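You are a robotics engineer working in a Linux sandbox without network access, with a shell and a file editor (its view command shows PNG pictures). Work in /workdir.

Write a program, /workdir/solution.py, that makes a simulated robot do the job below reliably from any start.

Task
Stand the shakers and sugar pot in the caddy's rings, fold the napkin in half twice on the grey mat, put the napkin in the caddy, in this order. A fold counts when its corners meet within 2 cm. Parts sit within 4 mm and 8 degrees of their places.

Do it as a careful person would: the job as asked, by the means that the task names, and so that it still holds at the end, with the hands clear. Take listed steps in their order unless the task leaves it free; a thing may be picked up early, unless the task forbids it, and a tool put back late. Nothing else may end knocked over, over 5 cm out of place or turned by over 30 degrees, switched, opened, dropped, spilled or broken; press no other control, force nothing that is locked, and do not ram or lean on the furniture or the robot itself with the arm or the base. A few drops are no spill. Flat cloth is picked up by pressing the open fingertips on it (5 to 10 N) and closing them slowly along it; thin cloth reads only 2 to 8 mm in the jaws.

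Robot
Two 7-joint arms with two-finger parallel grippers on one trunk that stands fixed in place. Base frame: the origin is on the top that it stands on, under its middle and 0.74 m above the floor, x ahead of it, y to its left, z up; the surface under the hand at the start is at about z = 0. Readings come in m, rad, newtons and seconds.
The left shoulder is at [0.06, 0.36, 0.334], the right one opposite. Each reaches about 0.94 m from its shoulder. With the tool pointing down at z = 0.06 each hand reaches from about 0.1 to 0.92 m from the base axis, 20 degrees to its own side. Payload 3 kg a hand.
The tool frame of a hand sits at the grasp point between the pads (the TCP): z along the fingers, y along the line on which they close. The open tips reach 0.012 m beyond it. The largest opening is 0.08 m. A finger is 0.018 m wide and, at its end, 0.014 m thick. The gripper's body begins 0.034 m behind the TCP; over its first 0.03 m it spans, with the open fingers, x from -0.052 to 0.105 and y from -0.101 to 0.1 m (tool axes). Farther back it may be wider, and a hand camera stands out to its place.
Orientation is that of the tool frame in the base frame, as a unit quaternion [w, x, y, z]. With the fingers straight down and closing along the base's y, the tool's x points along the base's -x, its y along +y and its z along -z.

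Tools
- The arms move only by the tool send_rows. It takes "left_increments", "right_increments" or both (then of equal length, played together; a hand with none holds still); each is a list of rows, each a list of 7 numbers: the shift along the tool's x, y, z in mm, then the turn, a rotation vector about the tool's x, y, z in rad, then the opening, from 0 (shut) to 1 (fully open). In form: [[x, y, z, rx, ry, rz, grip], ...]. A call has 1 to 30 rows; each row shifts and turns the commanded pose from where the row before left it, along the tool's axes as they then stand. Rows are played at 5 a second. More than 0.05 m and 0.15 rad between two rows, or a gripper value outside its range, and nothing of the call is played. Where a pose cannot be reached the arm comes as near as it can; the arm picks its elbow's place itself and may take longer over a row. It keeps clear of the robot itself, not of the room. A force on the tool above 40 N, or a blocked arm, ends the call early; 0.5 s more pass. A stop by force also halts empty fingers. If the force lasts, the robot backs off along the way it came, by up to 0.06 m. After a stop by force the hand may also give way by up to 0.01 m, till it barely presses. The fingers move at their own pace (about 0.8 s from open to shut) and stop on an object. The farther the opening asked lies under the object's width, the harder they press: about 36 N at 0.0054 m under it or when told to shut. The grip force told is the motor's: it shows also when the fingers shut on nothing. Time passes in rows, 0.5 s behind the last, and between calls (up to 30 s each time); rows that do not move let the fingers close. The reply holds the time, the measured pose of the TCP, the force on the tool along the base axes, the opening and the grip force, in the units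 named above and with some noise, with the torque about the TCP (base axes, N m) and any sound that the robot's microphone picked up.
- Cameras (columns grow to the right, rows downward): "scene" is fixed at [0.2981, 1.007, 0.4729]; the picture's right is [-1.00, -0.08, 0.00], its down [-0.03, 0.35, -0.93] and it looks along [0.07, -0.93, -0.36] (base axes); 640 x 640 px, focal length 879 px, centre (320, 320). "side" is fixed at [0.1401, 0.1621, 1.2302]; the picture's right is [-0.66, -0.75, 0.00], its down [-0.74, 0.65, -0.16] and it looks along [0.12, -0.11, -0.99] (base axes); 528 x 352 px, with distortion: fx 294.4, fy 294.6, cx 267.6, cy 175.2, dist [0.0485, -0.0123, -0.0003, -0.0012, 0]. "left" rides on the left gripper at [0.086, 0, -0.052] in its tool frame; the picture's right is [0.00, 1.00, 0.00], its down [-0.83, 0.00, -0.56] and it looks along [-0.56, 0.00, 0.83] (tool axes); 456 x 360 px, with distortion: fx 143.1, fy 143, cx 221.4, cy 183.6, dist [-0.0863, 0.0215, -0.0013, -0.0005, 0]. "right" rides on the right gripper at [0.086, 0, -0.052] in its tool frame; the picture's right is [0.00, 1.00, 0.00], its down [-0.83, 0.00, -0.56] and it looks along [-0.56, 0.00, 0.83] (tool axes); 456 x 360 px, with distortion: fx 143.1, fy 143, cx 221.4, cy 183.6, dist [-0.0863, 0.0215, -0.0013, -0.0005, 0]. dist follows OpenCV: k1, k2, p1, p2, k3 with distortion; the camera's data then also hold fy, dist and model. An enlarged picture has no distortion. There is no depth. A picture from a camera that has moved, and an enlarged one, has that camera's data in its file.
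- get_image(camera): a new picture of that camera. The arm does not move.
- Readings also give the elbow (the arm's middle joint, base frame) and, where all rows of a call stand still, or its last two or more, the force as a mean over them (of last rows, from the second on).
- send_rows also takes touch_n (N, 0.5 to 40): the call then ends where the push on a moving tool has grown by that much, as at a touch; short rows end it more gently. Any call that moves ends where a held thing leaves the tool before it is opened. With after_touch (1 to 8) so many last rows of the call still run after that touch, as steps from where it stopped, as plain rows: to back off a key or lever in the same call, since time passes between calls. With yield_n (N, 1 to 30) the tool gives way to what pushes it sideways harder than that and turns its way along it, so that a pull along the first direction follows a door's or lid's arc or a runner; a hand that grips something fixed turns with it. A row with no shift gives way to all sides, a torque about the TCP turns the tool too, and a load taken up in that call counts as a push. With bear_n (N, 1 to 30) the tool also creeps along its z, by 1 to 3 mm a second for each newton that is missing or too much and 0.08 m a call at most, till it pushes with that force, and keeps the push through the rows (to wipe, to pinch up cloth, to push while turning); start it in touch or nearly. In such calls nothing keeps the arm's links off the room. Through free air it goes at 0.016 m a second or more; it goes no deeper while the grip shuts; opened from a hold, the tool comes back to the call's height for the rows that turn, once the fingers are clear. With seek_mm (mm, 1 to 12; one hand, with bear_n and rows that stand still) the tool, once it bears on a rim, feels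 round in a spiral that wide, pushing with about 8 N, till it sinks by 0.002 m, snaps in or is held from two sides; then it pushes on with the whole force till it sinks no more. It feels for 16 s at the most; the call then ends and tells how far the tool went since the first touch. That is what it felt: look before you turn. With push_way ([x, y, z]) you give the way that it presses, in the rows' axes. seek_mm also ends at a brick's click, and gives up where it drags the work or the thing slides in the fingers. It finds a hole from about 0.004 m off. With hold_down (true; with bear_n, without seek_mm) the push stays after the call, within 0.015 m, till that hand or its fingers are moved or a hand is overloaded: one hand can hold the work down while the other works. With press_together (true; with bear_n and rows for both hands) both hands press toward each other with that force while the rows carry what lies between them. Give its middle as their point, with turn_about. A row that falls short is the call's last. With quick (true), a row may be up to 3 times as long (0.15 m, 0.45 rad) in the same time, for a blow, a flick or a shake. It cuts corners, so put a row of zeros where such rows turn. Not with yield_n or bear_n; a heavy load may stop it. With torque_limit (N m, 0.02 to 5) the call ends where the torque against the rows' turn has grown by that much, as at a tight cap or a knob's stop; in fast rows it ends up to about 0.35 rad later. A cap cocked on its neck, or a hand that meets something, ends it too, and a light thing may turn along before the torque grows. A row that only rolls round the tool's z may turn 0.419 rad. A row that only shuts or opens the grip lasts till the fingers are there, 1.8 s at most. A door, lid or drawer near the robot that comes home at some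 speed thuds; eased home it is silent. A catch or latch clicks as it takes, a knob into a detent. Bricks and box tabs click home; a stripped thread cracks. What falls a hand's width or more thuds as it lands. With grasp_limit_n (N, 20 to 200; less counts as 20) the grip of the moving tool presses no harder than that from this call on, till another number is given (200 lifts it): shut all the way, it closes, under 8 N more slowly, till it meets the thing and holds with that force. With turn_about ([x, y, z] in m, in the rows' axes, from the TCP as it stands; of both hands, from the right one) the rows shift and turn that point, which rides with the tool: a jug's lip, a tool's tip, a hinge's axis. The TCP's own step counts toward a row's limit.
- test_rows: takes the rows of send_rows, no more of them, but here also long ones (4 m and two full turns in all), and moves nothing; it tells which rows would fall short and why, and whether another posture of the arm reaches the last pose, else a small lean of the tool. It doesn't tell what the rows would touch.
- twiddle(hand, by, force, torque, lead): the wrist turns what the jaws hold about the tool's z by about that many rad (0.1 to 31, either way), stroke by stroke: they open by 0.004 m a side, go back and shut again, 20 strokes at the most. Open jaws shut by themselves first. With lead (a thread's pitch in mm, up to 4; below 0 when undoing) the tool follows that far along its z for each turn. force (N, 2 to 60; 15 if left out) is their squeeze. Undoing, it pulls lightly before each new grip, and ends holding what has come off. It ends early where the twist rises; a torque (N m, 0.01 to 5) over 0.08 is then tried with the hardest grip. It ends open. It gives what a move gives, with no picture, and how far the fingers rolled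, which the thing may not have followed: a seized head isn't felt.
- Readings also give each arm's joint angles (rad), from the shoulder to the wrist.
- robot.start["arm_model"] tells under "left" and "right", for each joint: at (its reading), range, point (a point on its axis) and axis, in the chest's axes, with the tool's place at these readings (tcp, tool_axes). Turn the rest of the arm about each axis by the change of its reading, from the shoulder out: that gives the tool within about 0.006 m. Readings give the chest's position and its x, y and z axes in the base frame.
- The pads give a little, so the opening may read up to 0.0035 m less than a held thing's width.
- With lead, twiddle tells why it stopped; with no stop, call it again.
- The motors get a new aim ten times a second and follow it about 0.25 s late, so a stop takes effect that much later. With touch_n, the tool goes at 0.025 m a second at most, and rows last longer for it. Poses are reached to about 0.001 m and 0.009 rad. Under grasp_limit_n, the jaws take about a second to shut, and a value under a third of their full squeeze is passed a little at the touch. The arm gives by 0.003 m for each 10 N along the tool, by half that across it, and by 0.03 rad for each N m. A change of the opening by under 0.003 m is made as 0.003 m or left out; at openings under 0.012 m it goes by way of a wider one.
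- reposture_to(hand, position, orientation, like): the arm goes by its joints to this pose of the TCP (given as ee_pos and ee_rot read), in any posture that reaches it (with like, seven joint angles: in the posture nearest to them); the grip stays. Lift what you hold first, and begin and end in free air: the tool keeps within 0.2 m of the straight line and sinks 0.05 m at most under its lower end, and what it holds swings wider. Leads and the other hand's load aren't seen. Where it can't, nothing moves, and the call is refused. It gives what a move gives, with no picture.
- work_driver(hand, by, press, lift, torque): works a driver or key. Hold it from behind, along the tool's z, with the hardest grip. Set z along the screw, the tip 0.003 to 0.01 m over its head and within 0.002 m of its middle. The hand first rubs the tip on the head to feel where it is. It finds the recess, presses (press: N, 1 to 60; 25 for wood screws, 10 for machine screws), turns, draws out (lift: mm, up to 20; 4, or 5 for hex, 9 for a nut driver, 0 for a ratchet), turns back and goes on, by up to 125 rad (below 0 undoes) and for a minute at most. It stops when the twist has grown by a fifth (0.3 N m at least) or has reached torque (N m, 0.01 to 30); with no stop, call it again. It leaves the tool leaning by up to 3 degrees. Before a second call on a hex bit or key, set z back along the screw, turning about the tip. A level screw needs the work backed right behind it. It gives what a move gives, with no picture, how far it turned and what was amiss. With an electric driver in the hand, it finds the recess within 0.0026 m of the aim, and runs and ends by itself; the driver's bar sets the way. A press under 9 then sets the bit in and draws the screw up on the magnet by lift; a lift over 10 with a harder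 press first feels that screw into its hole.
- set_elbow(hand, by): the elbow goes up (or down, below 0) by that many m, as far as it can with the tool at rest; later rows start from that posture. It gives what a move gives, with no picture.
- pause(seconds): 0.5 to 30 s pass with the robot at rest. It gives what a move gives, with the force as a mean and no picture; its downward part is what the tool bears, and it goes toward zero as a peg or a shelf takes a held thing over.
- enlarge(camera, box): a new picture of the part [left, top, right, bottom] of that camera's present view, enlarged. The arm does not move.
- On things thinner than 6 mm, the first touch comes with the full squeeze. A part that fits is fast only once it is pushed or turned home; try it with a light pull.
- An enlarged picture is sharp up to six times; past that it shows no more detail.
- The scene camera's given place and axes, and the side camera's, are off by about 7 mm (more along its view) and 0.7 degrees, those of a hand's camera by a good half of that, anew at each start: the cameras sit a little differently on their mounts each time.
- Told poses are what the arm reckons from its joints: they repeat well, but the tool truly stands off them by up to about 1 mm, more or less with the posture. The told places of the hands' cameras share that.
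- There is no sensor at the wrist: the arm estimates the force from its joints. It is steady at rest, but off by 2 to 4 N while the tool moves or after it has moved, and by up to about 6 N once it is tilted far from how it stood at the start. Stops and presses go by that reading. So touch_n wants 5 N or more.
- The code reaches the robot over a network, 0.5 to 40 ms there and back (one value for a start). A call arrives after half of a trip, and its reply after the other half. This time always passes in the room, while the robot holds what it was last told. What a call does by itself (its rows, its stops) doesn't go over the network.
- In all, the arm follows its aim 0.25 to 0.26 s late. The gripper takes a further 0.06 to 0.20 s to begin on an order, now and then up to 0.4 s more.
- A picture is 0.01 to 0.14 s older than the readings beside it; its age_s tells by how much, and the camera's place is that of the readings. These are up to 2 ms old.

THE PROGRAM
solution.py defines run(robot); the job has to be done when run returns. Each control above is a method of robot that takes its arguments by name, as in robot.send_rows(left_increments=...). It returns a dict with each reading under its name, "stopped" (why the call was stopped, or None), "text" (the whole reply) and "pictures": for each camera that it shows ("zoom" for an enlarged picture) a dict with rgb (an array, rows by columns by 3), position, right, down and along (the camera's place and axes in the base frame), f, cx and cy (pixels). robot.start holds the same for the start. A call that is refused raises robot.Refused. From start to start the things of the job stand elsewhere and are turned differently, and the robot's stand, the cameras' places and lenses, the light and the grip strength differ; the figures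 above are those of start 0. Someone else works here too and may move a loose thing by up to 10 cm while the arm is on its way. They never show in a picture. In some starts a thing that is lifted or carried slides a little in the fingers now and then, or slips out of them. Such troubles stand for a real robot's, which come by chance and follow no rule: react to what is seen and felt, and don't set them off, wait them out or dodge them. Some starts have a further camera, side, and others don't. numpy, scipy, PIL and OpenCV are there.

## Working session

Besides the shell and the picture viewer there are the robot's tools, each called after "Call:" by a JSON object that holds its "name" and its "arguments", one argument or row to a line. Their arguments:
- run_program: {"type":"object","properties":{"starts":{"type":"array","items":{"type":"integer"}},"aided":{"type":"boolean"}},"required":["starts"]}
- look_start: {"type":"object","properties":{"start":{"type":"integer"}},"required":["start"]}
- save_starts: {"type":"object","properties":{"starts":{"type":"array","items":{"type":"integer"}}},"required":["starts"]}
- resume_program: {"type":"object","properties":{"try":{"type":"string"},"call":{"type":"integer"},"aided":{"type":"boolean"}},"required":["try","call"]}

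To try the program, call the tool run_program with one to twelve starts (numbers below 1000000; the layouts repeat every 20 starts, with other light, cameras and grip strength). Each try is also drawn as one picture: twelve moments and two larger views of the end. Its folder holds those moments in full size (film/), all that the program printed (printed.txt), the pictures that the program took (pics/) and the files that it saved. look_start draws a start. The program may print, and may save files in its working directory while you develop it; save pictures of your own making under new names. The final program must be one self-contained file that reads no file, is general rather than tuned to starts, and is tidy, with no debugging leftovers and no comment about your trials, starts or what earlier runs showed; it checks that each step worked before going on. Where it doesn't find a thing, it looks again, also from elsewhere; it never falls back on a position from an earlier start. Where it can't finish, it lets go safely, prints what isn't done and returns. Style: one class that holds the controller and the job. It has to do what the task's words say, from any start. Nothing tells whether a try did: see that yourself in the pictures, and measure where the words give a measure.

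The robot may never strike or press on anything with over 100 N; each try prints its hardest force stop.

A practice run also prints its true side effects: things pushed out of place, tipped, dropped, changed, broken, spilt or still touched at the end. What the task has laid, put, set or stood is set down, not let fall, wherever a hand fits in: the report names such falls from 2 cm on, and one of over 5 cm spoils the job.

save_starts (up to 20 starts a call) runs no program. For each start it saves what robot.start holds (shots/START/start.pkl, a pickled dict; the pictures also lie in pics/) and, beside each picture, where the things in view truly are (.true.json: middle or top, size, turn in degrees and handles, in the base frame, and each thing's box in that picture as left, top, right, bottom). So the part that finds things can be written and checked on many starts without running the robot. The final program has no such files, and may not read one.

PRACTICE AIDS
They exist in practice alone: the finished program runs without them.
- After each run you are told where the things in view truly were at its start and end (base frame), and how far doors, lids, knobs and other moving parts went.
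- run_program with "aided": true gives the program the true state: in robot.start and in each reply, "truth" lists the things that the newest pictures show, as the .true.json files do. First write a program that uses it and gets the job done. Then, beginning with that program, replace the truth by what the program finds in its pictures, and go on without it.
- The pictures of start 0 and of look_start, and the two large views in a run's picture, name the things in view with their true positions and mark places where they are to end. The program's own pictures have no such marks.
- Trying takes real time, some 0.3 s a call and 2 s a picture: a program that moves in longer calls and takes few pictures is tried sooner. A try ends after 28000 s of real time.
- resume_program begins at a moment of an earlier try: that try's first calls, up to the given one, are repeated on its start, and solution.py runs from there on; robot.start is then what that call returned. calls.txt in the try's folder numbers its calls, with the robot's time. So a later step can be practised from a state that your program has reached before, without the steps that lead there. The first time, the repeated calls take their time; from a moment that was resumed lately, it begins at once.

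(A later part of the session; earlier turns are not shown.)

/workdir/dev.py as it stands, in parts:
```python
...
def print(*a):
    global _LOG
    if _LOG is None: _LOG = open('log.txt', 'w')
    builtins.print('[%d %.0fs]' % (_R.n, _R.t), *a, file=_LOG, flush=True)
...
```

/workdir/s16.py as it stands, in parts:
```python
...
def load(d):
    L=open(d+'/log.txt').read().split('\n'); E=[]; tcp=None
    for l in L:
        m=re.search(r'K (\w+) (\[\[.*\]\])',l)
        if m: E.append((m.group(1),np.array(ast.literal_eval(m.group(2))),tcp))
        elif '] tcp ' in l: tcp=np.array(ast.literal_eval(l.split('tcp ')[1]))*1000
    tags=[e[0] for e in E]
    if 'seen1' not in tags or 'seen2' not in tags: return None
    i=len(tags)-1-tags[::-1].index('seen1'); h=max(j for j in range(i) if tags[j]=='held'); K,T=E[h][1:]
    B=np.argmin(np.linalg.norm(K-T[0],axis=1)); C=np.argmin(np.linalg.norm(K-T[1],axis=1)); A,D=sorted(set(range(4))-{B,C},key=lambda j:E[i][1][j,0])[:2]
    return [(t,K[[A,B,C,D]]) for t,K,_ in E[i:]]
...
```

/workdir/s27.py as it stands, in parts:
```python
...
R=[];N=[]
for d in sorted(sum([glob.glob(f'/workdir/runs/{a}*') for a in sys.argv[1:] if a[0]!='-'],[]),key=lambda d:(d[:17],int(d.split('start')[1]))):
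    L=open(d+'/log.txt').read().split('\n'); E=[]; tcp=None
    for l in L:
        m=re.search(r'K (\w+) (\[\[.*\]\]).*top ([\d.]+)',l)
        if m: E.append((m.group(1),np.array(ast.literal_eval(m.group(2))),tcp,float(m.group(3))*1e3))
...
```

Call:
{"name": "run_program", "arguments": {
  "starts": [40,41,42,43,44,45,46,47,48,49,50,51],
  "aided": true
}}

```text
start 40: the program ran to its end; ended at 365 s after 175 calls; force stops 0; side effects: none; picture: runs/138_start40/film.png
truly, at the start (base frame, m): shaker middle [0.137, 0.21, 0.037], turned 102.0 degrees; shaker middle [0.464, 0.287, 0.037], turned 108.0 degrees; sugar pot middle [0.249, 0.316, 0.037], turned 91.0 degrees; napkin middle [0.276, 0.108, 0.014], its own corners [[0.219, 0.187, 0.001], [0.19, 0.031, 0.001], [0.351, 0.022, 0.001], [0.353, 0.205, 0.001]], 30% lying open; grey mat top [0.4, -0.285, 0.0], turned 90.0 degrees; caddy top [0.575, 0.125, 0.005], turned 90.0 degrees; caddy middle [0.544, 0.125, 0.013], turned 90.0 degrees
truly, at the end (base frame, m): shaker middle [0.137, 0.21, 0.037], turned 102.0 degrees; shaker middle [0.464, 0.287, 0.037], turned 108.0 degrees; sugar pot middle [0.249, 0.316, 0.037], turned 91.0 degrees; napkin middle [0.572, 0.122, 0.012], its own corners [[0.518, 0.03, 0.006], [0.51, 0.043, 0.006], [0.511, 0.017, 0.019], [0.501, 0.033, 0.008]], 25% lying open; grey mat top [0.4, -0.285, 0.0], turned 90.0 degrees; caddy top [0.575, 0.125, 0.005], turned 90.0 degrees; caddy middle [0.544, 0.125, 0.013], turned 90.0 degrees

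start 41: the program ran to its end; ended at 250 s after 119 calls; force stops 0; side effects: none; picture: runs/138_start41/film.png
truly, at the start (base frame, m): shaker middle [0.232, 0.28, 0.037], turned 112.0 degrees; shaker middle [0.421, 0.312, 0.037], turned 122.0 degrees; sugar pot middle [0.34, 0.346, 0.037], turned 117.0 degrees; napkin middle [0.276, 0.108, 0.014], its own corners [[0.219, 0.187, 0.001], [0.19, 0.031, 0.001], [0.351, 0.022, 0.001], [0.353, 0.205, 0.001]], 30% lying open; grey mat top [0.4, -0.285, 0.0], turned 90.0 degrees; caddy top [0.575, 0.125, 0.005], turned 90.0 degrees; caddy middle [0.544, 0.125, 0.013], turned 90.0 degrees
truly, at the end (base frame, m): shaker middle [0.232, 0.28, 0.037], turned 112.0 degrees; shaker middle [0.421, 0.312, 0.037], turned 122.0 degrees; sugar pot middle [0.34, 0.346, 0.037], turned 117.0 degrees; napkin middle [0.584, 0.113, 0.011], its own corners [[0.532, 0.014, 0.025], [0.551, 0.014, 0.023], [0.53, 0.026, 0.02], [0.52, 0.022, 0.006]], 27% lying open; grey mat top [0.4, -0.285, 0.0], turned 90.0 degrees; caddy top [0.575, 0.125, 0.005], turned 90.0 degrees; caddy middle [0.544, 0.125, 0.013], turned 90.0 degrees

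start 42: the program ran to its end; ended at 250 s after 119 calls; force stops 0; side effects: none; picture: runs/138_start42/film.png
truly, at the start (base frame, m): shaker middle [0.093, 0.122, 0.037], turned 121.0 degrees; shaker middle [0.362, 0.236, 0.037], turned 91.0 degrees; sugar pot middle [0.284, 0.255, 0.037], turned 125.0 degrees; napkin middle [0.276, 0.108, 0.014], its own corners [[0.219, 0.187, 0.001], [0.19, 0.031, 0.001], [0.351, 0.022, 0.001], [0.353, 0.205, 0.001]], 30% lying open; grey mat top [0.4, -0.285, 0.0], turned 90.0 degrees; caddy top [0.575, 0.125, 0.005], turned 90.0 degrees; caddy middle [0.544, 0.125, 0.013], turned 90.0 degrees
truly, at the end (base frame, m): shaker middle [0.093, 0.122, 0.037], turned 121.0 degrees; shaker middle [0.362, 0.236, 0.037], turned 91.0 degrees; sugar pot middle [0.284, 0.255, 0.037], turned 125.0 degrees; napkin middle [0.571, 0.114, 0.011], its own corners [[0.489, 0.029, 0.006], [0.502, 0.032, 0.006], [0.498, 0.033, 0.019], [0.49, 0.029, 0.006]], 23% lying open; grey mat top [0.4, -0.285, 0.0], turned 90.0 degrees; caddy top [0.575, 0.125, 0.005], turned 90.0 degrees; caddy middle [0.544, 0.125, 0.013], turned 90.0 degrees

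start 43: the program ran to its end; ended at 252 s after 119 calls; force stops 0; side effects: none; picture: runs/138_start43/film.png
truly, at the start (base frame, m): shaker middle [0.132, 0.166, 0.037], turned 78.0 degrees; shaker middle [0.346, 0.255, 0.037], turned 122.0 degrees; sugar pot middle [0.369, 0.358, 0.037], turned 122.0 degrees; napkin middle [0.276, 0.108, 0.014], its own corners [[0.219, 0.187, 0.001], [0.19, 0.031, 0.001], [0.351, 0.022, 0.001], [0.353, 0.205, 0.001]], 30% lying open; grey mat top [0.4, -0.285, 0.0], turned 90.0 degrees; caddy top [0.575, 0.125, 0.005], turned 90.0 degrees; caddy middle [0.544, 0.125, 0.013], turned 90.0 degrees
truly, at the end (base frame, m): shaker middle [0.132, 0.166, 0.037], turned 78.0 degrees; shaker middle [0.346, 0.255, 0.037], turned 122.0 degrees; sugar pot middle [0.369, 0.358, 0.037], turned 122.0 degrees; napkin middle [0.573, 0.129, 0.01], its own corners [[0.496, 0.041, 0.006], [0.511, 0.043, 0.006], [0.499, 0.04, 0.018], [0.499, 0.038, 0.006]], 24% lying open; grey mat top [0.4, -0.285, 0.0], turned 90.0 degrees; caddy top [0.575, 0.125, 0.005], turned 90.0 degrees; caddy middle [0.544, 0.125, 0.013], turned 90.0 degrees

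start 44: the program ran to its end; ended at 249 s after 119 calls; force stops 0; side effects: none; picture: runs/138_start44/film.png
truly, at the start (base frame, m): shaker middle [0.144, 0.21, 0.037], turned 123.0 degrees; shaker middle [0.272, 0.238, 0.037], turned 83.0 degrees; sugar pot middle [0.324, 0.335, 0.037], turned 128.0 degrees; napkin middle [0.276, 0.108, 0.014], its own corners [[0.219, 0.187, 0.001], [0.19, 0.031, 0.001], [0.351, 0.022, 0.001], [0.353, 0.205, 0.001]], 30% lying open; grey mat top [0.4, -0.285, 0.0], turned 90.0 degrees; caddy top [0.575, 0.125, 0.005], turned 90.0 degrees; caddy middle [0.544, 0.125, 0.013], turned 90.0 degrees
truly, at the end (base frame, m): shaker middle [0.144, 0.21, 0.037], turned 123.0 degrees; shaker middle [0.272, 0.238, 0.037], turned 83.0 degrees; sugar pot middle [0.324, 0.335, 0.037], turned 128.0 degrees; napkin middle [0.573, 0.115, 0.009], its own corners [[0.493, 0.028, 0.007], [0.506, 0.026, 0.006], [0.502, 0.032, 0.012], [0.495, 0.03, 0.009]], 26% lying open; grey mat top [0.4, -0.285, 0.0], turned 90.0 degrees; caddy top [0.575, 0.125, 0.005], turned 90.0 degrees; caddy middle [0.544, 0.125, 0.013], turned 90.0 degrees

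start 45: the program ran to its end; ended at 250 s after 119 calls; force stops 0; side effects: none; picture: runs/138_start45/film.png
truly, at the start (base frame, m): shaker middle [0.239, 0.242, 0.037], turned 112.0 degrees; shaker middle [0.349, 0.246, 0.037], turned 105.0 degrees; sugar pot middle [0.331, 0.344, 0.037], turned 70.0 degrees; napkin middle [0.276, 0.108, 0.014], its own corners [[0.219, 0.187, 0.001], [0.19, 0.031, 0.001], [0.351, 0.022, 0.001], [0.353, 0.205, 0.001]], 30% lying open; grey mat top [0.4, -0.285, 0.0], turned 90.0 degrees; caddy top [0.575, 0.125, 0.005], turned 90.0 degrees; caddy middle [0.544, 0.125, 0.013], turned 90.0 degrees
truly, at the end (base frame, m): shaker middle [0.239, 0.242, 0.037], turned 112.0 degrees; shaker middle [0.349, 0.246, 0.037], turned 105.0 degrees; sugar pot middle [0.331, 0.344, 0.037], turned 70.0 degrees; napkin middle [0.572, 0.127, 0.01], its own corners [[0.502, 0.038, 0.006], [0.515, 0.029, 0.006], [0.503, 0.04, 0.018], [0.501, 0.042, 0.006]], 26% lying open; grey mat top [0.4, -0.285, 0.0], turned 90.0 degrees; caddy top [0.575, 0.125, 0.005], turned 90.0 degrees; caddy middle [0.544, 0.125, 0.013], turned 90.0 degrees

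start 46: the program ran to its end; ended at 256 s after 119 calls; force stops 0; side effects: none; picture: runs/138_start46/film.png
truly, at the start (base frame, m): shaker middle [0.125, 0.162, 0.037], turned 93.0 degrees; shaker middle [0.314, 0.233, 0.037], turned 103.0 degrees; sugar pot middle [0.402, 0.348, 0.037], turned 111.0 degrees; napkin middle [0.276, 0.108, 0.014], its own corners [[0.219, 0.187, 0.001], [0.19, 0.031, 0.001], [0.351, 0.022, 0.001], [0.353, 0.205, 0.001]], 30% lying open; grey mat top [0.4, -0.285, 0.0], turned 90.0 degrees; caddy top [0.575, 0.125, 0.005], turned 90.0 degrees; caddy middle [0.544, 0.125, 0.013], turned 90.0 degrees
truly, at the end (base frame, m): shaker middle [0.125, 0.162, 0.037], turned 93.0 degrees; shaker middle [0.314, 0.233, 0.037], turned 103.0 degrees; sugar pot middle [0.402, 0.348, 0.037], turned 111.0 degrees; napkin middle [0.57, 0.127, 0.012], its own corners [[0.489, 0.042, 0.006], [0.502, 0.045, 0.006], [0.501, 0.044, 0.02], [0.494, 0.041, 0.007]], 23% lying open; grey mat top [0.4, -0.285, 0.0], turned 90.0 degrees; caddy top [0.575, 0.125, 0.005], turned 90.0 degrees; caddy middle [0.544, 0.125, 0.013], turned 90.0 degrees

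start 47: the program ran to its end; ended at 244 s after 119 calls; force stops 0; side effects: none; picture: runs/138_start47/film.png
truly, at the start (base frame, m): shaker middle [0.125, 0.198, 0.037], turned 65.0 degrees; shaker middle [0.417, 0.291, 0.037], turned 123.0 degrees; sugar pot middle [0.284, 0.267, 0.037], turned 100.0 degrees; napkin middle [0.276, 0.108, 0.014], its own corners [[0.219, 0.187, 0.001], [0.19, 0.031, 0.001], [0.351, 0.022, 0.001], [0.353, 0.205, 0.001]], 30% lying open; grey mat top [0.4, -0.285, 0.0], turned 90.0 degrees; caddy top [0.575, 0.125, 0.005], turned 90.0 degrees; caddy middle [0.544, 0.125, 0.013], turned 90.0 degrees
truly, at the end (base frame, m): shaker middle [0.125, 0.198, 0.037], turned 65.0 degrees; shaker middle [0.417, 0.291, 0.037], turned 123.0 degrees; sugar pot middle [0.284, 0.267, 0.037], turned 100.0 degrees; napkin middle [0.571, 0.127, 0.01], its own corners [[0.5, 0.036, 0.006], [0.511, 0.039, 0.006], [0.51, 0.033, 0.014], [0.497, 0.037, 0.006]], 24% lying open; grey mat top [0.4, -0.285, 0.0], turned 90.0 degrees; caddy top [0.575, 0.125, 0.005], turned 90.0 degrees; caddy middle [0.544, 0.125, 0.013], turned 90.0 degrees

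start 48: the program ran to its end; ended at 246 s after 119 calls; force stops 0; side effects: none; picture: runs/138_start48/film.png
truly, at the start (base frame, m): shaker middle [0.129, 0.158, 0.037], turned 82.0 degrees; shaker middle [0.293, 0.255, 0.037], turned 126.0 degrees; sugar pot middle [0.411, 0.356, 0.037], turned 107.0 degrees; napkin middle [0.276, 0.108, 0.014], its own corners [[0.219, 0.187, 0.001], [0.19, 0.031, 0.001], [0.351, 0.022, 0.001], [0.353, 0.205, 0.001]], 30% lying open; grey mat top [0.4, -0.285, 0.0], turned 90.0 degrees; caddy top [0.575, 0.125, 0.005], turned 90.0 degrees; caddy middle [0.544, 0.125, 0.013], turned 90.0 degrees
truly, at the end (base frame, m): shaker middle [0.129, 0.158, 0.037], turned 82.0 degrees; shaker middle [0.293, 0.255, 0.037], turned 126.0 degrees; sugar pot middle [0.411, 0.356, 0.037], turned 107.0 degrees; napkin middle [0.57, 0.126, 0.011], its own corners [[0.494, 0.038, 0.006], [0.51, 0.032, 0.006], [0.511, 0.038, 0.015], [0.499, 0.038, 0.008]], 24% lying open; grey mat top [0.4, -0.285, 0.0], turned 90.0 degrees; caddy top [0.575, 0.125, 0.005], turned 90.0 degrees; caddy middle [0.544, 0.125, 0.013], turned 90.0 degrees

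start 49: the program ran to its end; ended at 246 s after 120 calls; force stops 0; side effects: none; picture: runs/138_start49/film.png
truly, at the start (base frame, m): shaker middle [0.17, 0.244, 0.037], turned 77.0 degrees; shaker middle [0.234, 0.257, 0.037], turned 87.0 degrees; sugar pot middle [0.266, 0.326, 0.037], turned 115.0 degrees; napkin middle [0.276, 0.108, 0.014], its own corners [[0.219, 0.187, 0.001], [0.19, 0.031, 0.001], [0.351, 0.022, 0.001], [0.353, 0.205, 0.001]], 30% lying open; grey mat top [0.4, -0.285, 0.0], turned 90.0 degrees; caddy top [0.575, 0.125, 0.005], turned 90.0 degrees; caddy middle [0.544, 0.125, 0.013], turned 90.0 degrees
truly, at the end (base frame, m): shaker middle [0.17, 0.244, 0.037], turned 77.0 degrees; shaker middle [0.234, 0.257, 0.037], turned 87.0 degrees; sugar pot middle [0.266, 0.326, 0.037], turned 115.0 degrees; napkin middle [0.574, 0.126, 0.011], its own corners [[0.494, 0.044, 0.006], [0.506, 0.045, 0.006], [0.493, 0.042, 0.014], [0.491, 0.041, 0.006]], 24% lying open; grey mat top [0.4, -0.285, 0.0], turned 90.0 degrees; caddy top [0.575, 0.125, 0.005], turned 90.0 degrees; caddy middle [0.544, 0.125, 0.013], turned 90.0 degrees

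start 50: the program ran to its end; ended at 251 s after 119 calls; force stops 0; side effects: none; picture: runs/138_start50/film.png
truly, at the start (base frame, m): shaker middle [0.123, 0.161, 0.037], turned 78.0 degrees; shaker middle [0.362, 0.247, 0.037], turned 99.0 degrees; sugar pot middle [0.377, 0.341, 0.037], turned 104.0 degrees; napkin middle [0.276, 0.108, 0.014], its own corners [[0.219, 0.187, 0.001], [0.19, 0.031, 0.001], [0.351, 0.022, 0.001], [0.353, 0.205, 0.001]], 30% lying open; grey mat top [0.4, -0.285, 0.0], turned 90.0 degrees; caddy top [0.575, 0.125, 0.005], turned 90.0 degrees; caddy middle [0.544, 0.125, 0.013], turned 90.0 degrees
truly, at the end (base frame, m): shaker middle [0.123, 0.161, 0.037], turned 78.0 degrees; shaker middle [0.362, 0.247, 0.037], turned 99.0 degrees; sugar pot middle [0.377, 0.341, 0.037], turned 104.0 degrees; napkin middle [0.57, 0.126, 0.011], its own corners [[0.495, 0.037, 0.006], [0.508, 0.041, 0.006], [0.499, 0.038, 0.017], [0.492, 0.035, 0.006]], 25% lying open; grey mat top [0.4, -0.285, 0.0], turned 90.0 degrees; caddy top [0.575, 0.125, 0.005], turned 90.0 degrees; caddy middle [0.544, 0.125, 0.013], turned 90.0 degrees

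start 51: the program ran to its end; ended at 248 s after 120 calls; force stops 0; side effects: none; picture: runs/138_start51/film.png
truly, at the start (base frame, m): shaker middle [0.244, 0.311, 0.037], turned 69.0 degrees; shaker middle [0.311, 0.247, 0.037], turned 105.0 degrees; sugar pot middle [0.321, 0.332, 0.037], turned 118.0 degrees; napkin middle [0.276, 0.108, 0.014], its own corners [[0.219, 0.187, 0.001], [0.19, 0.031, 0.001], [0.351, 0.022, 0.001], [0.353, 0.205, 0.001]], 30% lying open; grey mat top [0.4, -0.285, 0.0], turned 90.0 degrees; caddy top [0.575, 0.125, 0.005], turned 90.0 degrees; caddy middle [0.544, 0.125, 0.013], turned 90.0 degrees
truly, at the end (base frame, m): shaker middle [0.244, 0.311, 0.037], turned 69.0 degrees; shaker middle [0.311, 0.247, 0.037], turned 105.0 degrees; sugar pot middle [0.321, 0.332, 0.037], turned 118.0 degrees; napkin middle [0.571, 0.12, 0.011], its own corners [[0.493, 0.044, 0.007], [0.501, 0.048, 0.006], [0.496, 0.035, 0.02], [0.485, 0.037, 0.007]], 25% lying open; grey mat top [0.4, -0.285, 0.0], turned 90.0 degrees; caddy top [0.575, 0.125, 0.005], turned 90.0 degrees; caddy middle [0.544, 0.125, 0.013], turned 90.0 degrees
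```

```bash
cd /workdir && python3 - <<'E'
import re
for f in ('s12.py','s16.py','s27.py','s14.py'):
    s=open(f).read()
    s=s.replace("i=len(tags)-1-tags[::-1].index('seen1'); h=max(j for j in range(i) if tags[j]=='held')","i=len(tags)-1-tags[::-1].index('seen1'); h=max(j for j in range(i) if tags[j]=='held')")
    open(f,'w').write(s)
E
python3 s12.py 138 | cut -c1-200; python3 s27.py 138; for d in runs/138*; do echo -n "${d:14} "; grep -h "K seen1\|K pressed" $d/log.txt | sed 's/.*top \([0-9.]*\) gaps \[\([0-9]*\), \([0-9]*\).*/\1 \2 \3 |/' | tr '\n' ' '; grep -h "w slid\|force \[" $d/log.txt | cut -d']' -f2 | tr '\n' ' '; echo; done; python3 ov.py 6 0.0012 seen1:-1,seen2:0 '138_start*'
```

```text
40 0: n4 F1 12,33 |(-7 12 0)(1 -15 13)(-22 9 9) 33 w34 |(-8 13 0)(-7 -13 13)(-17 3 2) 29
41 1: n3 F1 11,16 |(-16 -2 0)(-20 10 0)(-1 3 13) 24 w22 |(-19 0 2)(-31 8 -17)(-21 12 -3) 36
42 0: n3 F1 13,14 |(-11 -5 0)(-11 -6 1)(2 -7 13) 18 w25 |(-13 -3 0)(-12 -3 0)(-4 1 13) 16
43 1: n3 F1 13,18 |(-11 -7 0)(-6 -15 0)(1 -12 15) 19 w61 |(-15 -2 0)(-12 -5 0)(-12 -3 12) 17
44 0: n3 F1 12,13 |(-8 -7 0)(-7 -5 3)(5 -10 5) 14 w49 |(-13 2 1)(-11 4 3)(-4 6 6) 13
45 1: n3 F1 10,15 |(-8 -4 1)(-12 0 1)(-6 -8 8) 12 w28 |(-13 9 0)(-14 13 0)(-12 11 12) 20
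46 0: n3 F1 12,15 |(-11 -4 0)(-7 -8 1)(-1 -8 13) 16 w30 |(-13 -3 0)(-8 -4 1)(-1 -1 14) 18
47 1: n3 F1 13,13 |(-8 -11 0)(-10 -10 0)(4 -16 11) 19 w46 |(-11 -3 0)(-14 -2 0)(-1 -6 8) 15
48 0: n3 F1 12,16 |(-11 -3 2)(-6 -4 4)(2 -9 12) 17 w31 |(-16 6 0)(-11 6 2)(1 6 9) 19
49 1: n3 F1 11,14 |(-10 -2 0)(-13 -6 0)(-6 -8 13) 16 w35 |(-12 -1 0)(-15 -4 0)(-13 -3 8) 15
50 0: n3 F1 13,14 |(-11 -5 0)(-13 -10 0)(-2 -12 14) 18 w31 |(-13 -4 0)(-16 -6 0)(-9 -3 11) 17
51 1: n3 F1 12,13 |(-6 -8 1)(-12 -15 5)(1 -14 15) 20 w32 |(-8 -4 1)(-16 -11 1)(-5 -13 14) 19
         top   wl   wr Caim Daim   Ch   Dh   Cz   Dz  dAh   Cl  Clz  Dlz  dAl  dAe   zl   ze  C-D  Dze
138_40    -1  4.0  3.4  -26    0  -10    1   15   34    1   32   10   32    0    1   35   32   23   10
138_41     0  3.4  2.8   -8    5   -1    8   41   18    3   36   37   15  -20    1   37   17  -19   14
138_45     0  2.4  3.5  -10    3    0    0   38   24    1   37   37   22   -8    3   37   17   -6    9
138_42     1  3.0  2.3  -11    2   -3   11   40   12   -7   30   36   10   -7    5   36   17  -13   14
138_49     4  3.2  2.6  -10    2    0    6   39   11    0   36   39   11    0    4   39   17   -7   14
138_50     5  3.1  2.8   -8    4   -1   10   43   12   -5   31   40   11   -2    3   40   18  -11   15
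138_43     6  2.9  2.5  -15    1   -4    8   42   12   -1   25   38   12   -7    4   39   19   -7   16
138_51     6  3.2  7.3  -10    2   -6    7   32   12   -2   31   26    8    0    5   31   22  -13   16
138_46     7  3.7  2.5  -12    2    0   11   40   12   -2   36   39   12   -3    6   39   19   -6   14
138_47     9  3.4  2.9   -7    4    0    8   34   11    0   35   31    8   -1    4   31   19  -14   12
138_44    11  3.1  8.6   -9    2    1    5   37   22    0   38   36   15   -2    5   36   19  -12    6
138_48    14  3.1  3.6  -12    3    0   11   27    9    0   39   26   12   -1    5   35   19   -8   13
std      4.6  0.4  1.9  4.8  1.3  3.6  3.5  7.6  7.1  2.6  3.9  8.3  6.5  5.5  1.5  2.8  4.0 10.0  2.9
corr     1.0 -0.1  0.4  0.3  0.1  0.5  0.5  0.0 -0.6 -0.1  0.3  0.1 -0.6  0.5  0.7 -0.2 -0.2 -0.3 -0.0
40 0.016 10 34 | 0.016 11 33 | 0.016 12 33 |  force [-0.7, 0.9, 2.4  w slid [-1.3  0.1 
41 0.025 11 16 | 0.016 11 16 | 0.016 11 17 |  force [-0.6, -0.3, 3.1  w slid [-24.3   3.7 
42 0.025 14 15 | 0.017 14 15 | 0.016 14 15 |  force [-0.9, -1.1, 2.5  w slid [-2.2 -1.4 
43 0.025 13 19 | 0.016 13 19 | 0.016 13 19 |  force [-1.1, 0.8, 1.8  w slid [-7.5 -0.2 
44 0.025 12 13 | 0.016 12 13 | 0.017 12 13 |  force [-1.0, 0.2, 1.8  w slid [-3.6 -0.1 
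45 0.026 11 16 | 0.016 10 16 | 0.016 10 16 |  force [-1.5, 0.9, 5.2  w slid [-8.6 -0.2 
46 0.025 12 15 | 0.019 13 15 | 0.018 13 15 |  force [0.5, -0.8, 0.0  w slid [-2.7 -3.2 
47 0.024 13 13 | 0.019 13 13 | 0.02 13 13 |  force [0.7, -1.6, 4.9  w slid [-2.  -0.9 
48 0.026 13 17 | 0.015 13 17 | 0.015 13 17 |  force [0.1, -0.1, 2.2  w slid [-2.1 -1.1 
49 0.026 11 14 | 0.015 11 15 | 0.015 11 15 |  force [-0.3, 2.2, 1.3  w slid [-1.6 -0.8 
50 0.024 13 14 | 0.019 13 14 | 0.018 13 14 |  force [-2.2, -1.1, -0.2  w slid [-2.3 -1.  
51 0.025 12 13 | 0.016 12 13 | 0.016 12 13 |  force [0.3, 1.1, 3.9  w slid [-1.2 -1.5 
```

View /workdir/v/m.png

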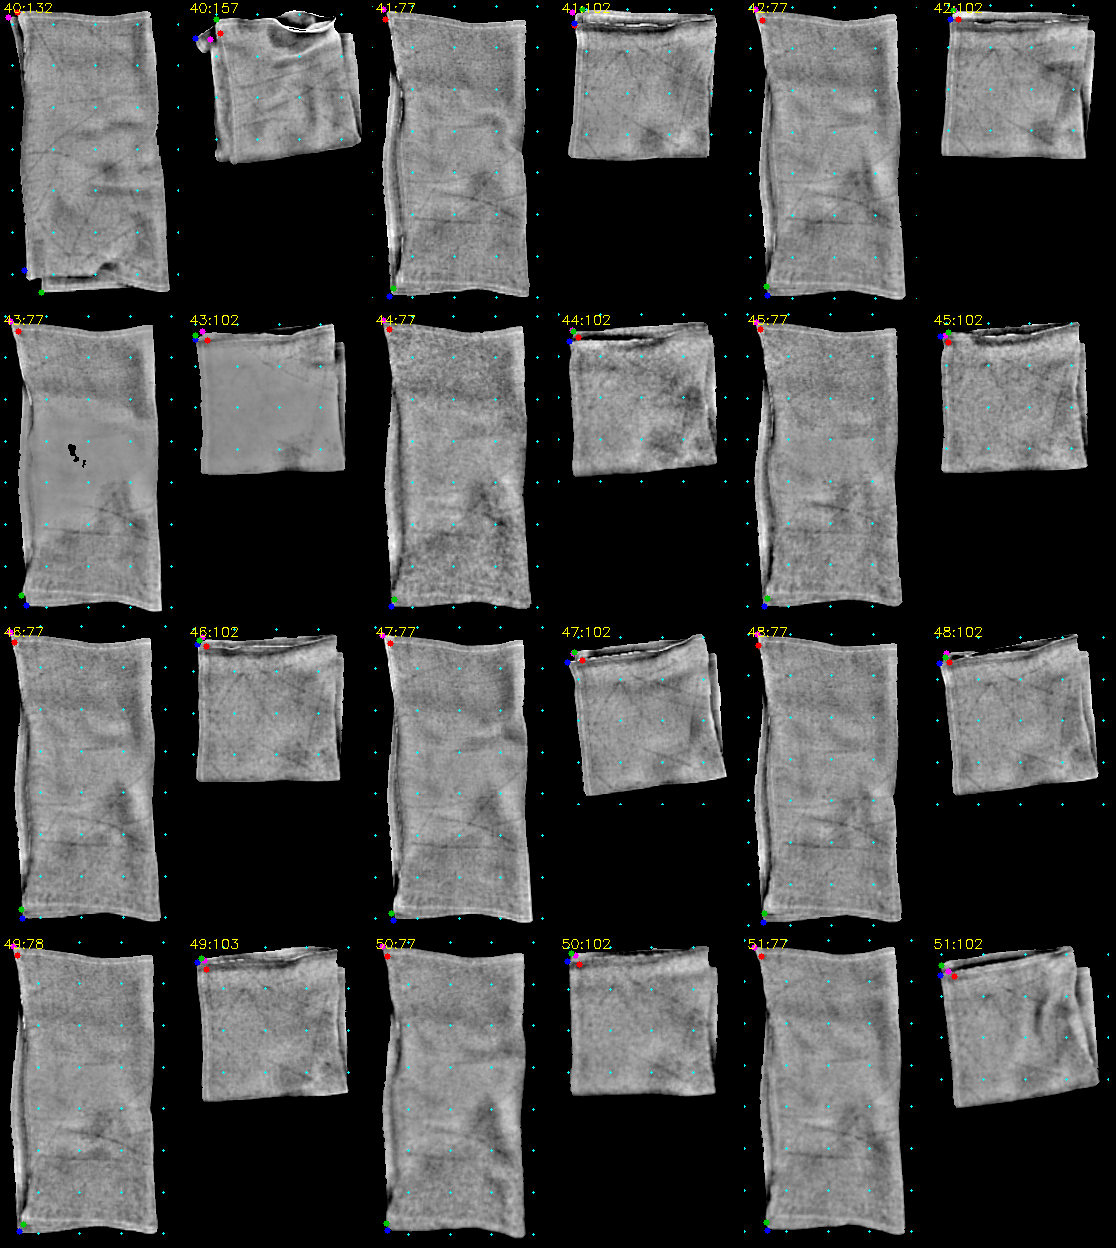

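```bash
cd /workdir && grep -n "w free\|K \|open\|w pinch" runs/138_start40/log.txt | head -40 | cut -c1-210; grep -n "K \|w pinch\|press\|w slid" runs/138_start41/log.txt | tail -14 | cut -c1-170
```

```text
11:[21 35s] K seen0 [[219, 187, 1], [190, 31, 1], [351, 22, 1], [353, 205, 1]] open 0.3 top 0.043 gaps [159, 183, 135, 161, 211, 238]
12:[21 35s] open 0.29 False [([191, 32], np.float64(0.54)), ([254, 3], np.float64(0.19)), ([382, 28], np.float64(0.59)), ([374, 141], np.float64(0.24)), ([352, 202], np.float64(0.8)), ([166, 184], np.float64(0.
14:[28 50s] K seen0 [[250, -105, 6], [269, -424, 1], [529, -435, 1], [552, -111, 1]] open 0.83 top 0.03 gaps [320, 325, 302, 260, 432, 422]
15:[28 50s] open 0.82 False [([268, -423], np.float64(0.86)), ([565, -426], np.float64(0.92)), ([551, -113], np.float64(0.86)), ([248, -105], np.float64(0.7))]
17:[36 67s] K seen0 [[240, -93, 3], [272, -428, 1], [529, -415, 1], [576, -93, 1]] open 0.89 top 0.024 gaps [337, 325, 336, 257, 433, 452]
18:[36 67s] open 0.88 False [([272, -428], np.float64(0.89)), ([567, -409], np.float64(0.78)), ([575, -97], np.float64(0.87)), ([240, -94], np.float64(0.74))]
24:[41 72s] K aimed [[240, -93, 3], [272, -428, 1], [529, -415, 1], [576, -93, 1]] open 0.89 top 0.024 gaps [337, 325, 336, 257, 433, 452]
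27:[43 78s] w pinch [0.0022, 0.0022]
29:[44 78s] K held [[245, -118, 19], [272, -428, 1], [529, -415, 1], [562, -110, 13]] open 0.83 top 0.026 gaps [312, 307, 317, 257, 411, 431]
32:[47 82s] K hung [[252, -27, 354], [275, -44, 52], [553, -23, 45], [585, -16, 360]] open 0.09 top 0.372 gaps [303, 317, 333, 279, 431, 438]
34:[50 91s] w free left [ 252. -270.] [(array([ 260., -270.]), np.float64(0.9))]
36:[51 91s] w free right [ 587. -270.] [(array([ 578., -276.]), np.float64(0.67))]
37:[51 91s] K mid [[251, -82, 111], [263, -275, 1], [570, -274, 1], [580, -76, 109]] open 0.6 top 0.121 gaps [222, 226, 329, 307, 388, 390]
40:[54 95s] K hung [[252, -24, 354], [274, -37, 51], [552, -44, 47], [586, -17, 360]] open 0.09 top 0.371 gaps [304, 316, 334, 278, 430, 440]
42:[57 104s] w free left [ 252. -270.] [(array([ 266., -272.]), np.float64(0.93))]
44:[58 104s] w free right [ 587. -270.] [(array([ 586., -266.]), np.float64(0.74))]
45:[58 104s] K mid [[251, -82, 111], [270, -279, 1], [579, -268, 1], [581, -76, 110]] open 0.6 top 0.122 gaps [226, 221, 330, 309, 393, 387]
48:[61 108s] K hung [[252, -26, 356], [272, -35, 53], [548, -40, 48], [586, -16, 360]] open 0.09 top 0.373 gaps [304, 315, 334, 276, 427, 440]
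50:[64 116s] w free left [ 252. -270.] [(array([ 269., -276.]), np.float64(0.89))]
52:[65 116s] w free right [ 587. -270.] [(array([ 589., -264.]), np.float64(0.73))]
53:[65 116s] K mid [[251, -81, 111], [272, -282, 1], [582, -268, 1], [581, -77, 109]] open 0.6 top 0.121 gaps [230, 219, 330, 310, 396, 386]
56:[68 120s] K hung [[252, -27, 354], [272, -36, 51], [559, -36, 49], [585, -17, 362]] open 0.08 top 0.372 gaps [304, 315, 333, 287, 433, 442]
58:[71 129s] w free left [ 252. -270.] [(array([ 267., -276.]), np.float64(0.9))]
60:[72 129s] w free right [ 587. -270.] [(array([ 586., -267.]), np.float64(0.88))]
61:[72 129s] K mid [[252, -83, 111], [270, -281, 1], [579, -270, 1], [581, -77, 108]] open 0.6 top 0.122 gaps [227, 221, 329, 309, 392, 387]
64:[77 138s] K laid [[250, -340, 10], [269, -41, 1], [592, -47, 15], [582, -329, 5]] open 0.91 top 0.018 gaps [300, 282, 332, 323, 450, 425]
66:[92 186s] K seen0 [[253, -375, 7], [269, -42, 1], [593, -46, 15], [584, -379, 9]] open 0.96 top 0.015 gaps [333, 333, 331, 324, 473, 461]
67:[92 186s] open 0.96 False [([251, -377], np.float64(0.6)), ([585, -379], np.float64(0.24)), ([599, -46], np.float64(0.89)), ([270, -43], np.float64(0.82))]
73:[97 191s] K aimed [[253, -375, 7], [269, -42, 1], [593, -46, 15], [584, -379, 9]] open 0.96 top 0.015 gaps [333, 333, 331, 324, 473, 461]
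76:[99 198s] w pinch [0.0019, 0.0022]
78:[100 198s] K held [[253, -376, 7], [276, -63, 10], [576, -71, 20], [585, -379, 9]] open 0.88 top 0.027 gaps [314, 308, 332, 300, 444, 442]
81:[103 202s] K hung [[241, -56, 49], [266, -18, 350], [567, -24, 364], [567, -41, 46]] open 0.08 top 0.371 gaps [304, 318, 326, 301, 454, 428]
83:[106 210s] w free left [ 252. -270.] [(array([ 239., -284.]), np.float64(0.89))]
85:[107 210s] w free right [ 587. -270.] [(array([ 575., -288.]), np.float64(0.71))]
86:[107 210s] K mid [[240, -282, 7], [263, -73, 109], [569, -85, 117], [574, -283, 9]] open 0.6 top 0.122 gaps [234, 226, 334, 306, 399, 388]
88:[110 215s] K laid [[238, -307, 7], [243, -247, 5], [546, -253, 14], [572, -276, 4]] open 0.48 top 0.02 gaps [60, 36, 335, 303, 313, 330]
90:[123 251s] K seen1 [[242, -305, 5], [237, -296, 7], [545, -291, 3], [572, -271, 5]] open 0.51 top 0.016 gaps [10, 34, 332, 308, 303, 336]
93:[127 261s] K pressed [[242, -303, 5], [237, -293, 7], [546, -285, 3], [572, -264, 5]] open 0.51 top 0.016 gaps [11, 33, 332, 309, 305, 336]
96:[132 271s] K seen1 [[242, -304, 5], [237, -293, 7], [546, -285, 3], [572, -264, 5]] open 0.51 top 0.016 gaps [12, 33, 332, 309, 305, 336]
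102:[136 276s] K aimed [[242, -304, 5], [237, -293, 7], [546, -285, 3], [572, -264, 5]] open 0.51 top 0.016 gaps [12, 33, 332, 309, 305, 336]
53:[81 162s] K aimed [[256, -284, 8], [265, -283, 1], [600, -279, 1], [587, -272, 9]] open 0.51 top 0.016 gaps [11, 17, 331, 335, 344, 322]
55:[82 167s] press [(np.float64(0.016), 6.5, 0.422), (np.float64(0.0152), 2.8, 0.307)]
56:[83 168s] w pinch [0.0034, 0.0028]
60:[85 168s] K held [[260, -285, 8], [268, -285, 1], [561, -268, 18], [551, -264, 41]] open 0.45 top 0.041 gaps [11, 25, 294, 294, 302, 287]
62:[87 174s] K mid [[426, -319, 8], [438, -316, 1], [567, -269, 120], [557, -265, 143]] open 0.29 top 0.143 gaps [14, 25, 196, 182, 187, 192]
64:[89 176s] K ld [[400, -317, 8], [415, -317, 1], [542, -317, 126], [532, -313, 149]] open 0.27 top 0.149 gaps [17, 25, 193, 178, 185, 189]
65:[89 176s] w slid [-24.3   3.7]
67:[92 182s] K laid [[402, -319, 1], [418, -317, 1], [456, -312, 15], [445, -307, 37]] open 0.26 top 0.037 gaps [16, 25, 57, 41, 56, 46]
69:[102 210s] K seen2 [[403, -317, 1], [419, -315, 1], [418, -312, 14], [399, -305, 1]] open 0.28 top 0.017 gaps [16, 24, 13, 13, 20, 22]
74:[108 225s] press [(np.float64(0.0146), 9.7, 0.801)]
75:[109 226s] w pinch [0.0022]
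78:[110 226s] K held [[404, -321, 1], [420, -320, 1], [420, -318, 15], [401, -310, 1]] open 0.24 top 0.042 gaps [16, 25, 11, 14, 21, 21]
79:[114 237s] K laid [[532, 14, 25], [551, 14, 24], [531, 26, 20], [520, 22, 7]] open 0.25 top 0.041 gaps [19, 17, 23, 24, 13, 36]
81:[119 250s] K seen2 [[532, 14, 25], [551, 14, 23], [530, 26, 20], [520, 22, 6]] open 0.27 top 0.032 gaps [19, 18, 24, 24, 13, 36]
```

```bash
cd /workdir && cat > s28.py <<'E'
# s28.py runs: the tucked corner K2 from the slide to the drape
import sys,glob,re,ast,numpy as np
out=[]
for d in sorted(sum([glob.glob(f'/workdir/runs/{a}*') for a in sys.argv[1:]],[])):
    L=open(d+'/log.txt').read(); E=[(m.group(1),np.array(ast.literal_eval(m.group(2)))) for m in re.finditer(r'K (\w+) (\[\[.*\]\])',L)]
    tags=[t for t,K in E]
    if 'mid' not in tags: continue
    E=E[:tags.index('mid')+1]; n=lambda K:np.linalg.norm(K[1]-K[2])
    S=[K for t,K in E if t=='seen0']; H=[K for t,K in E if t=='hung']
    if len(S)<2: continue
    O=[np.array([[int(a),int(b)] for a,b in re.findall(r'\(\[(-?\d+), (-?\d+)\]',l)]) for l in re.findall(r'\] open 0.*',L)]
    c=O[1][np.argmin(np.linalg.norm(O[1]-[600,-440],axis=1))]
    out.append((n(E[-1][1]),'%-7s slide K12 %d K23 %d tip-K2 %s tip %s | %s | hung %s'%(d[14:].replace('start',''),n(S[1]),np.linalg.norm(S[1][2]-S[1][3]),c-S[1][2,:2],c,'%d'%n(S[2]) if len(S)>2 else '-',('%d %s'%(n(H[0]),H[0][2])) if H else '-')))
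for v,s in sorted(out): print(int(v),s)
E
python3 s28.py 135 136 137 138
```

```text
267 135_47  slide K12 257 K23 313 tip-K2 [-154  471] tip [379  33] | 256 | hung 293 [567 -31  48]
270 136_51  slide K12 261 K23 315 tip-K2 [-152  463] tip [379  27] | 254 | hung 280 [554 -22  48]
275 137_51  slide K12 259 K23 314 tip-K2 [-157  468] tip [377  30] | 255 | hung 284 [558 -27  45]
301 137_47  slide K12 260 K23 321 tip-K2 [-146  461] tip [383  29] | - | hung 283 [554 -11  46]
301 136_45  slide K12 261 K23 314 tip-K2 [-148  462] tip [381  27] | 256 | hung 279 [552  -2  49]
302 137_43  slide K12 260 K23 315 tip-K2 [-144  463] tip [383  28] | 256 | hung 279 [553 -14  46]
307 138_40  slide K12 260 K23 324 tip-K2 [-147  463] tip [382  28] | 257 | hung 278 [553 -23  45]
318 135_48  slide K12 260 K23 321 tip-K2 [-147  462] tip [382  29] | 252 | hung 279 [550 -12  47]
331 136_43  slide K12 254 K23 314 tip-K2 [-146  463] tip [383  29] | - | hung 289 [562 -22  45]
331 135_40  slide K12 261 K23 313 tip-K2 [-148  462] tip [381  28] | 255 | hung 297 [564 -12  45]
333 136_40  slide K12 260 K23 317 tip-K2 [-146  461] tip [382  28] | 254 | hung 287 [563 -14  47]
333 138_43  slide K12 261 K23 313 tip-K2 [-146  463] tip [383  29] | 256 | hung 286 [560 -10  46]
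333 138_42  slide K12 261 K23 317 tip-K2 [-147  459] tip [383  27] | 254 | hung 283 [557  -8  47]
333 137_49  slide K12 260 K23 317 tip-K2 [-149  462] tip [382  27] | - | hung 280 [551 -19  45]
334 136_41  slide K12 262 K23 309 tip-K2 [-148  467] tip [382  31] | 257 | hung 278 [556  -7  45]
334 137_46  slide K12 261 K23 314 tip-K2 [-145  462] tip [383  28] | 256 | hung 285 [558 -11  46]
334 138_46  slide K12 261 K23 307 tip-K2 [-144  464] tip [383  29] | 257 | hung 288 [560 -16  45]
334 138_51  slide K12 260 K23 313 tip-K2 [-152  462] tip [380  28] | 256 | hung 295 [571  -7  48]
334 135_42  slide K12 261 K23 318 tip-K2 [-147  460] tip [383  27] | 254 | hung 303 [573  -4  47]
334 136_49  slide K12 261 K23 317 tip-K2 [-150  464] tip [380  29] | 255 | hung 284 [554  -7  47]
334 137_42  slide K12 261 K23 313 tip-K2 [-145  460] tip [383  27] | 258 | hung 272 [546   1  47]
334 137_44  slide K12 260 K23 320 tip-K2 [-150  459] tip [382  28] | 255 | hung 284 [556 -21  45]
334 138_49  slide K12 260 K23 317 tip-K2 [-148  464] tip [382  28] | 256 | hung 293 [564 -19  47]
334 135_45  slide K12 261 K23 310 tip-K2 [-155  467] tip [378  30] | 257 | hung 298 [573 -11  48]
334 135_46  slide K12 261 K23 313 tip-K2 [-146  461] tip [383  29] | 256 | hung 275 [547 -20  46]
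334 135_41  slide K12 260 K23 309 tip-K2 [-147  466] tip [382  31] | 256 | hung 280 [553  -8  46]
334 138_50  slide K12 261 K23 314 tip-K2 [-149  464] tip [381  29] | 255 | hung 277 [552 -22  45]
334 136_42  slide K12 261 K23 312 tip-K2 [-147  457] tip [383  27] | 256 | hung 322 [592 -30  53]
334 137_41  slide K12 261 K23 308 tip-K2 [-149  465] tip [382  31] | 257 | hung 278 [556 -17  45]
334 135_50  slide K12 233 K23 309 tip-K2 [-152  468] tip [379  31] | 242 | hung 280 [555 -19  46]
335 136_50  slide K12 261 K23 313 tip-K2 [-148  465] tip [381  29] | 256 | hung 279 [553 -13  47]
335 137_48  slide K12 261 K23 313 tip-K2 [-149  464] tip [381  29] | 256 | hung 299 [573 -25  51]
335 138_45  slide K12 261 K23 312 tip-K2 [-151  461] tip [381  27] | 255 | hung 280 [558 -10  47]
335 138_48  slide K12 260 K23 313 tip-K2 [-150  462] tip [381  29] | 255 | hung 280 [554 -16  48]
335 135_44  slide K12 261 K23 313 tip-K2 [-147  462] tip [382  28] | 256 | hung 284 [559  -8  47]
335 136_47  slide K12 260 K23 314 tip-K2 [-147  461] tip [382  29] | 254 | hung 289 [570 -34  48]
335 137_40  slide K12 261 K23 312 tip-K2 [-149  462] tip [382  28] | 255 | hung 286 [559 -11  46]
335 138_47  slide K12 259 K23 309 tip-K2 [-153  470] tip [378  32] | 257 | hung 281 [557 -13  45]
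335 136_48  slide K12 261 K23 310 tip-K2 [-150  463] tip [381  29] | 257 | hung 287 [559  -6  47]
335 136_46  slide K12 261 K23 313 tip-K2 [-150  466] tip [380  30] | 257 | hung 278 [552 -14  47]
335 135_49  slide K12 261 K23 311 tip-K2 [-153  466] tip [380  30] | 257 | hung 285 [559   2  47]
335 135_53  slide K12 262 K23 313 tip-K2 [-198  463] tip [332 -21] | 256 | hung 290 [554 -59  48]
335 136_44  slide K12 261 K23 314 tip-K2 [-148  461] tip [382  28] | 256 | hung 286 [558  -6  46]
336 138_41  slide K12 251 K23 313 tip-K2 [-149  466] tip [381  31] | 258 | hung 270 [547 -19  47]
336 138_44  slide K12 260 K23 313 tip-K2 [-149  463] tip [382  28] | 256 | hung 278 [550 -22  46]
336 137_50  slide K12 260 K23 310 tip-K2 [-146  464] tip [382  29] | 256 | hung 267 [553 -16  46]
336 137_45  slide K12 262 K23 313 tip-K2 [-150  460] tip [382  27] | 257 | hung 275 [551 -12  46]
```

```bash
cd /workdir && python3 ov.py 6 0.0008 mid:0,mid:1 '138_start40' '137_start51' '136_start45' '135_start47' '137_start43' '135_start48' && cp v/m.png v/m1.png && python3 ov.py 4 0.0011 seen0:1,seen0:2 '138_start40' '137_start51' '138_start42' '138_start44'
```

```text
(no output)
```

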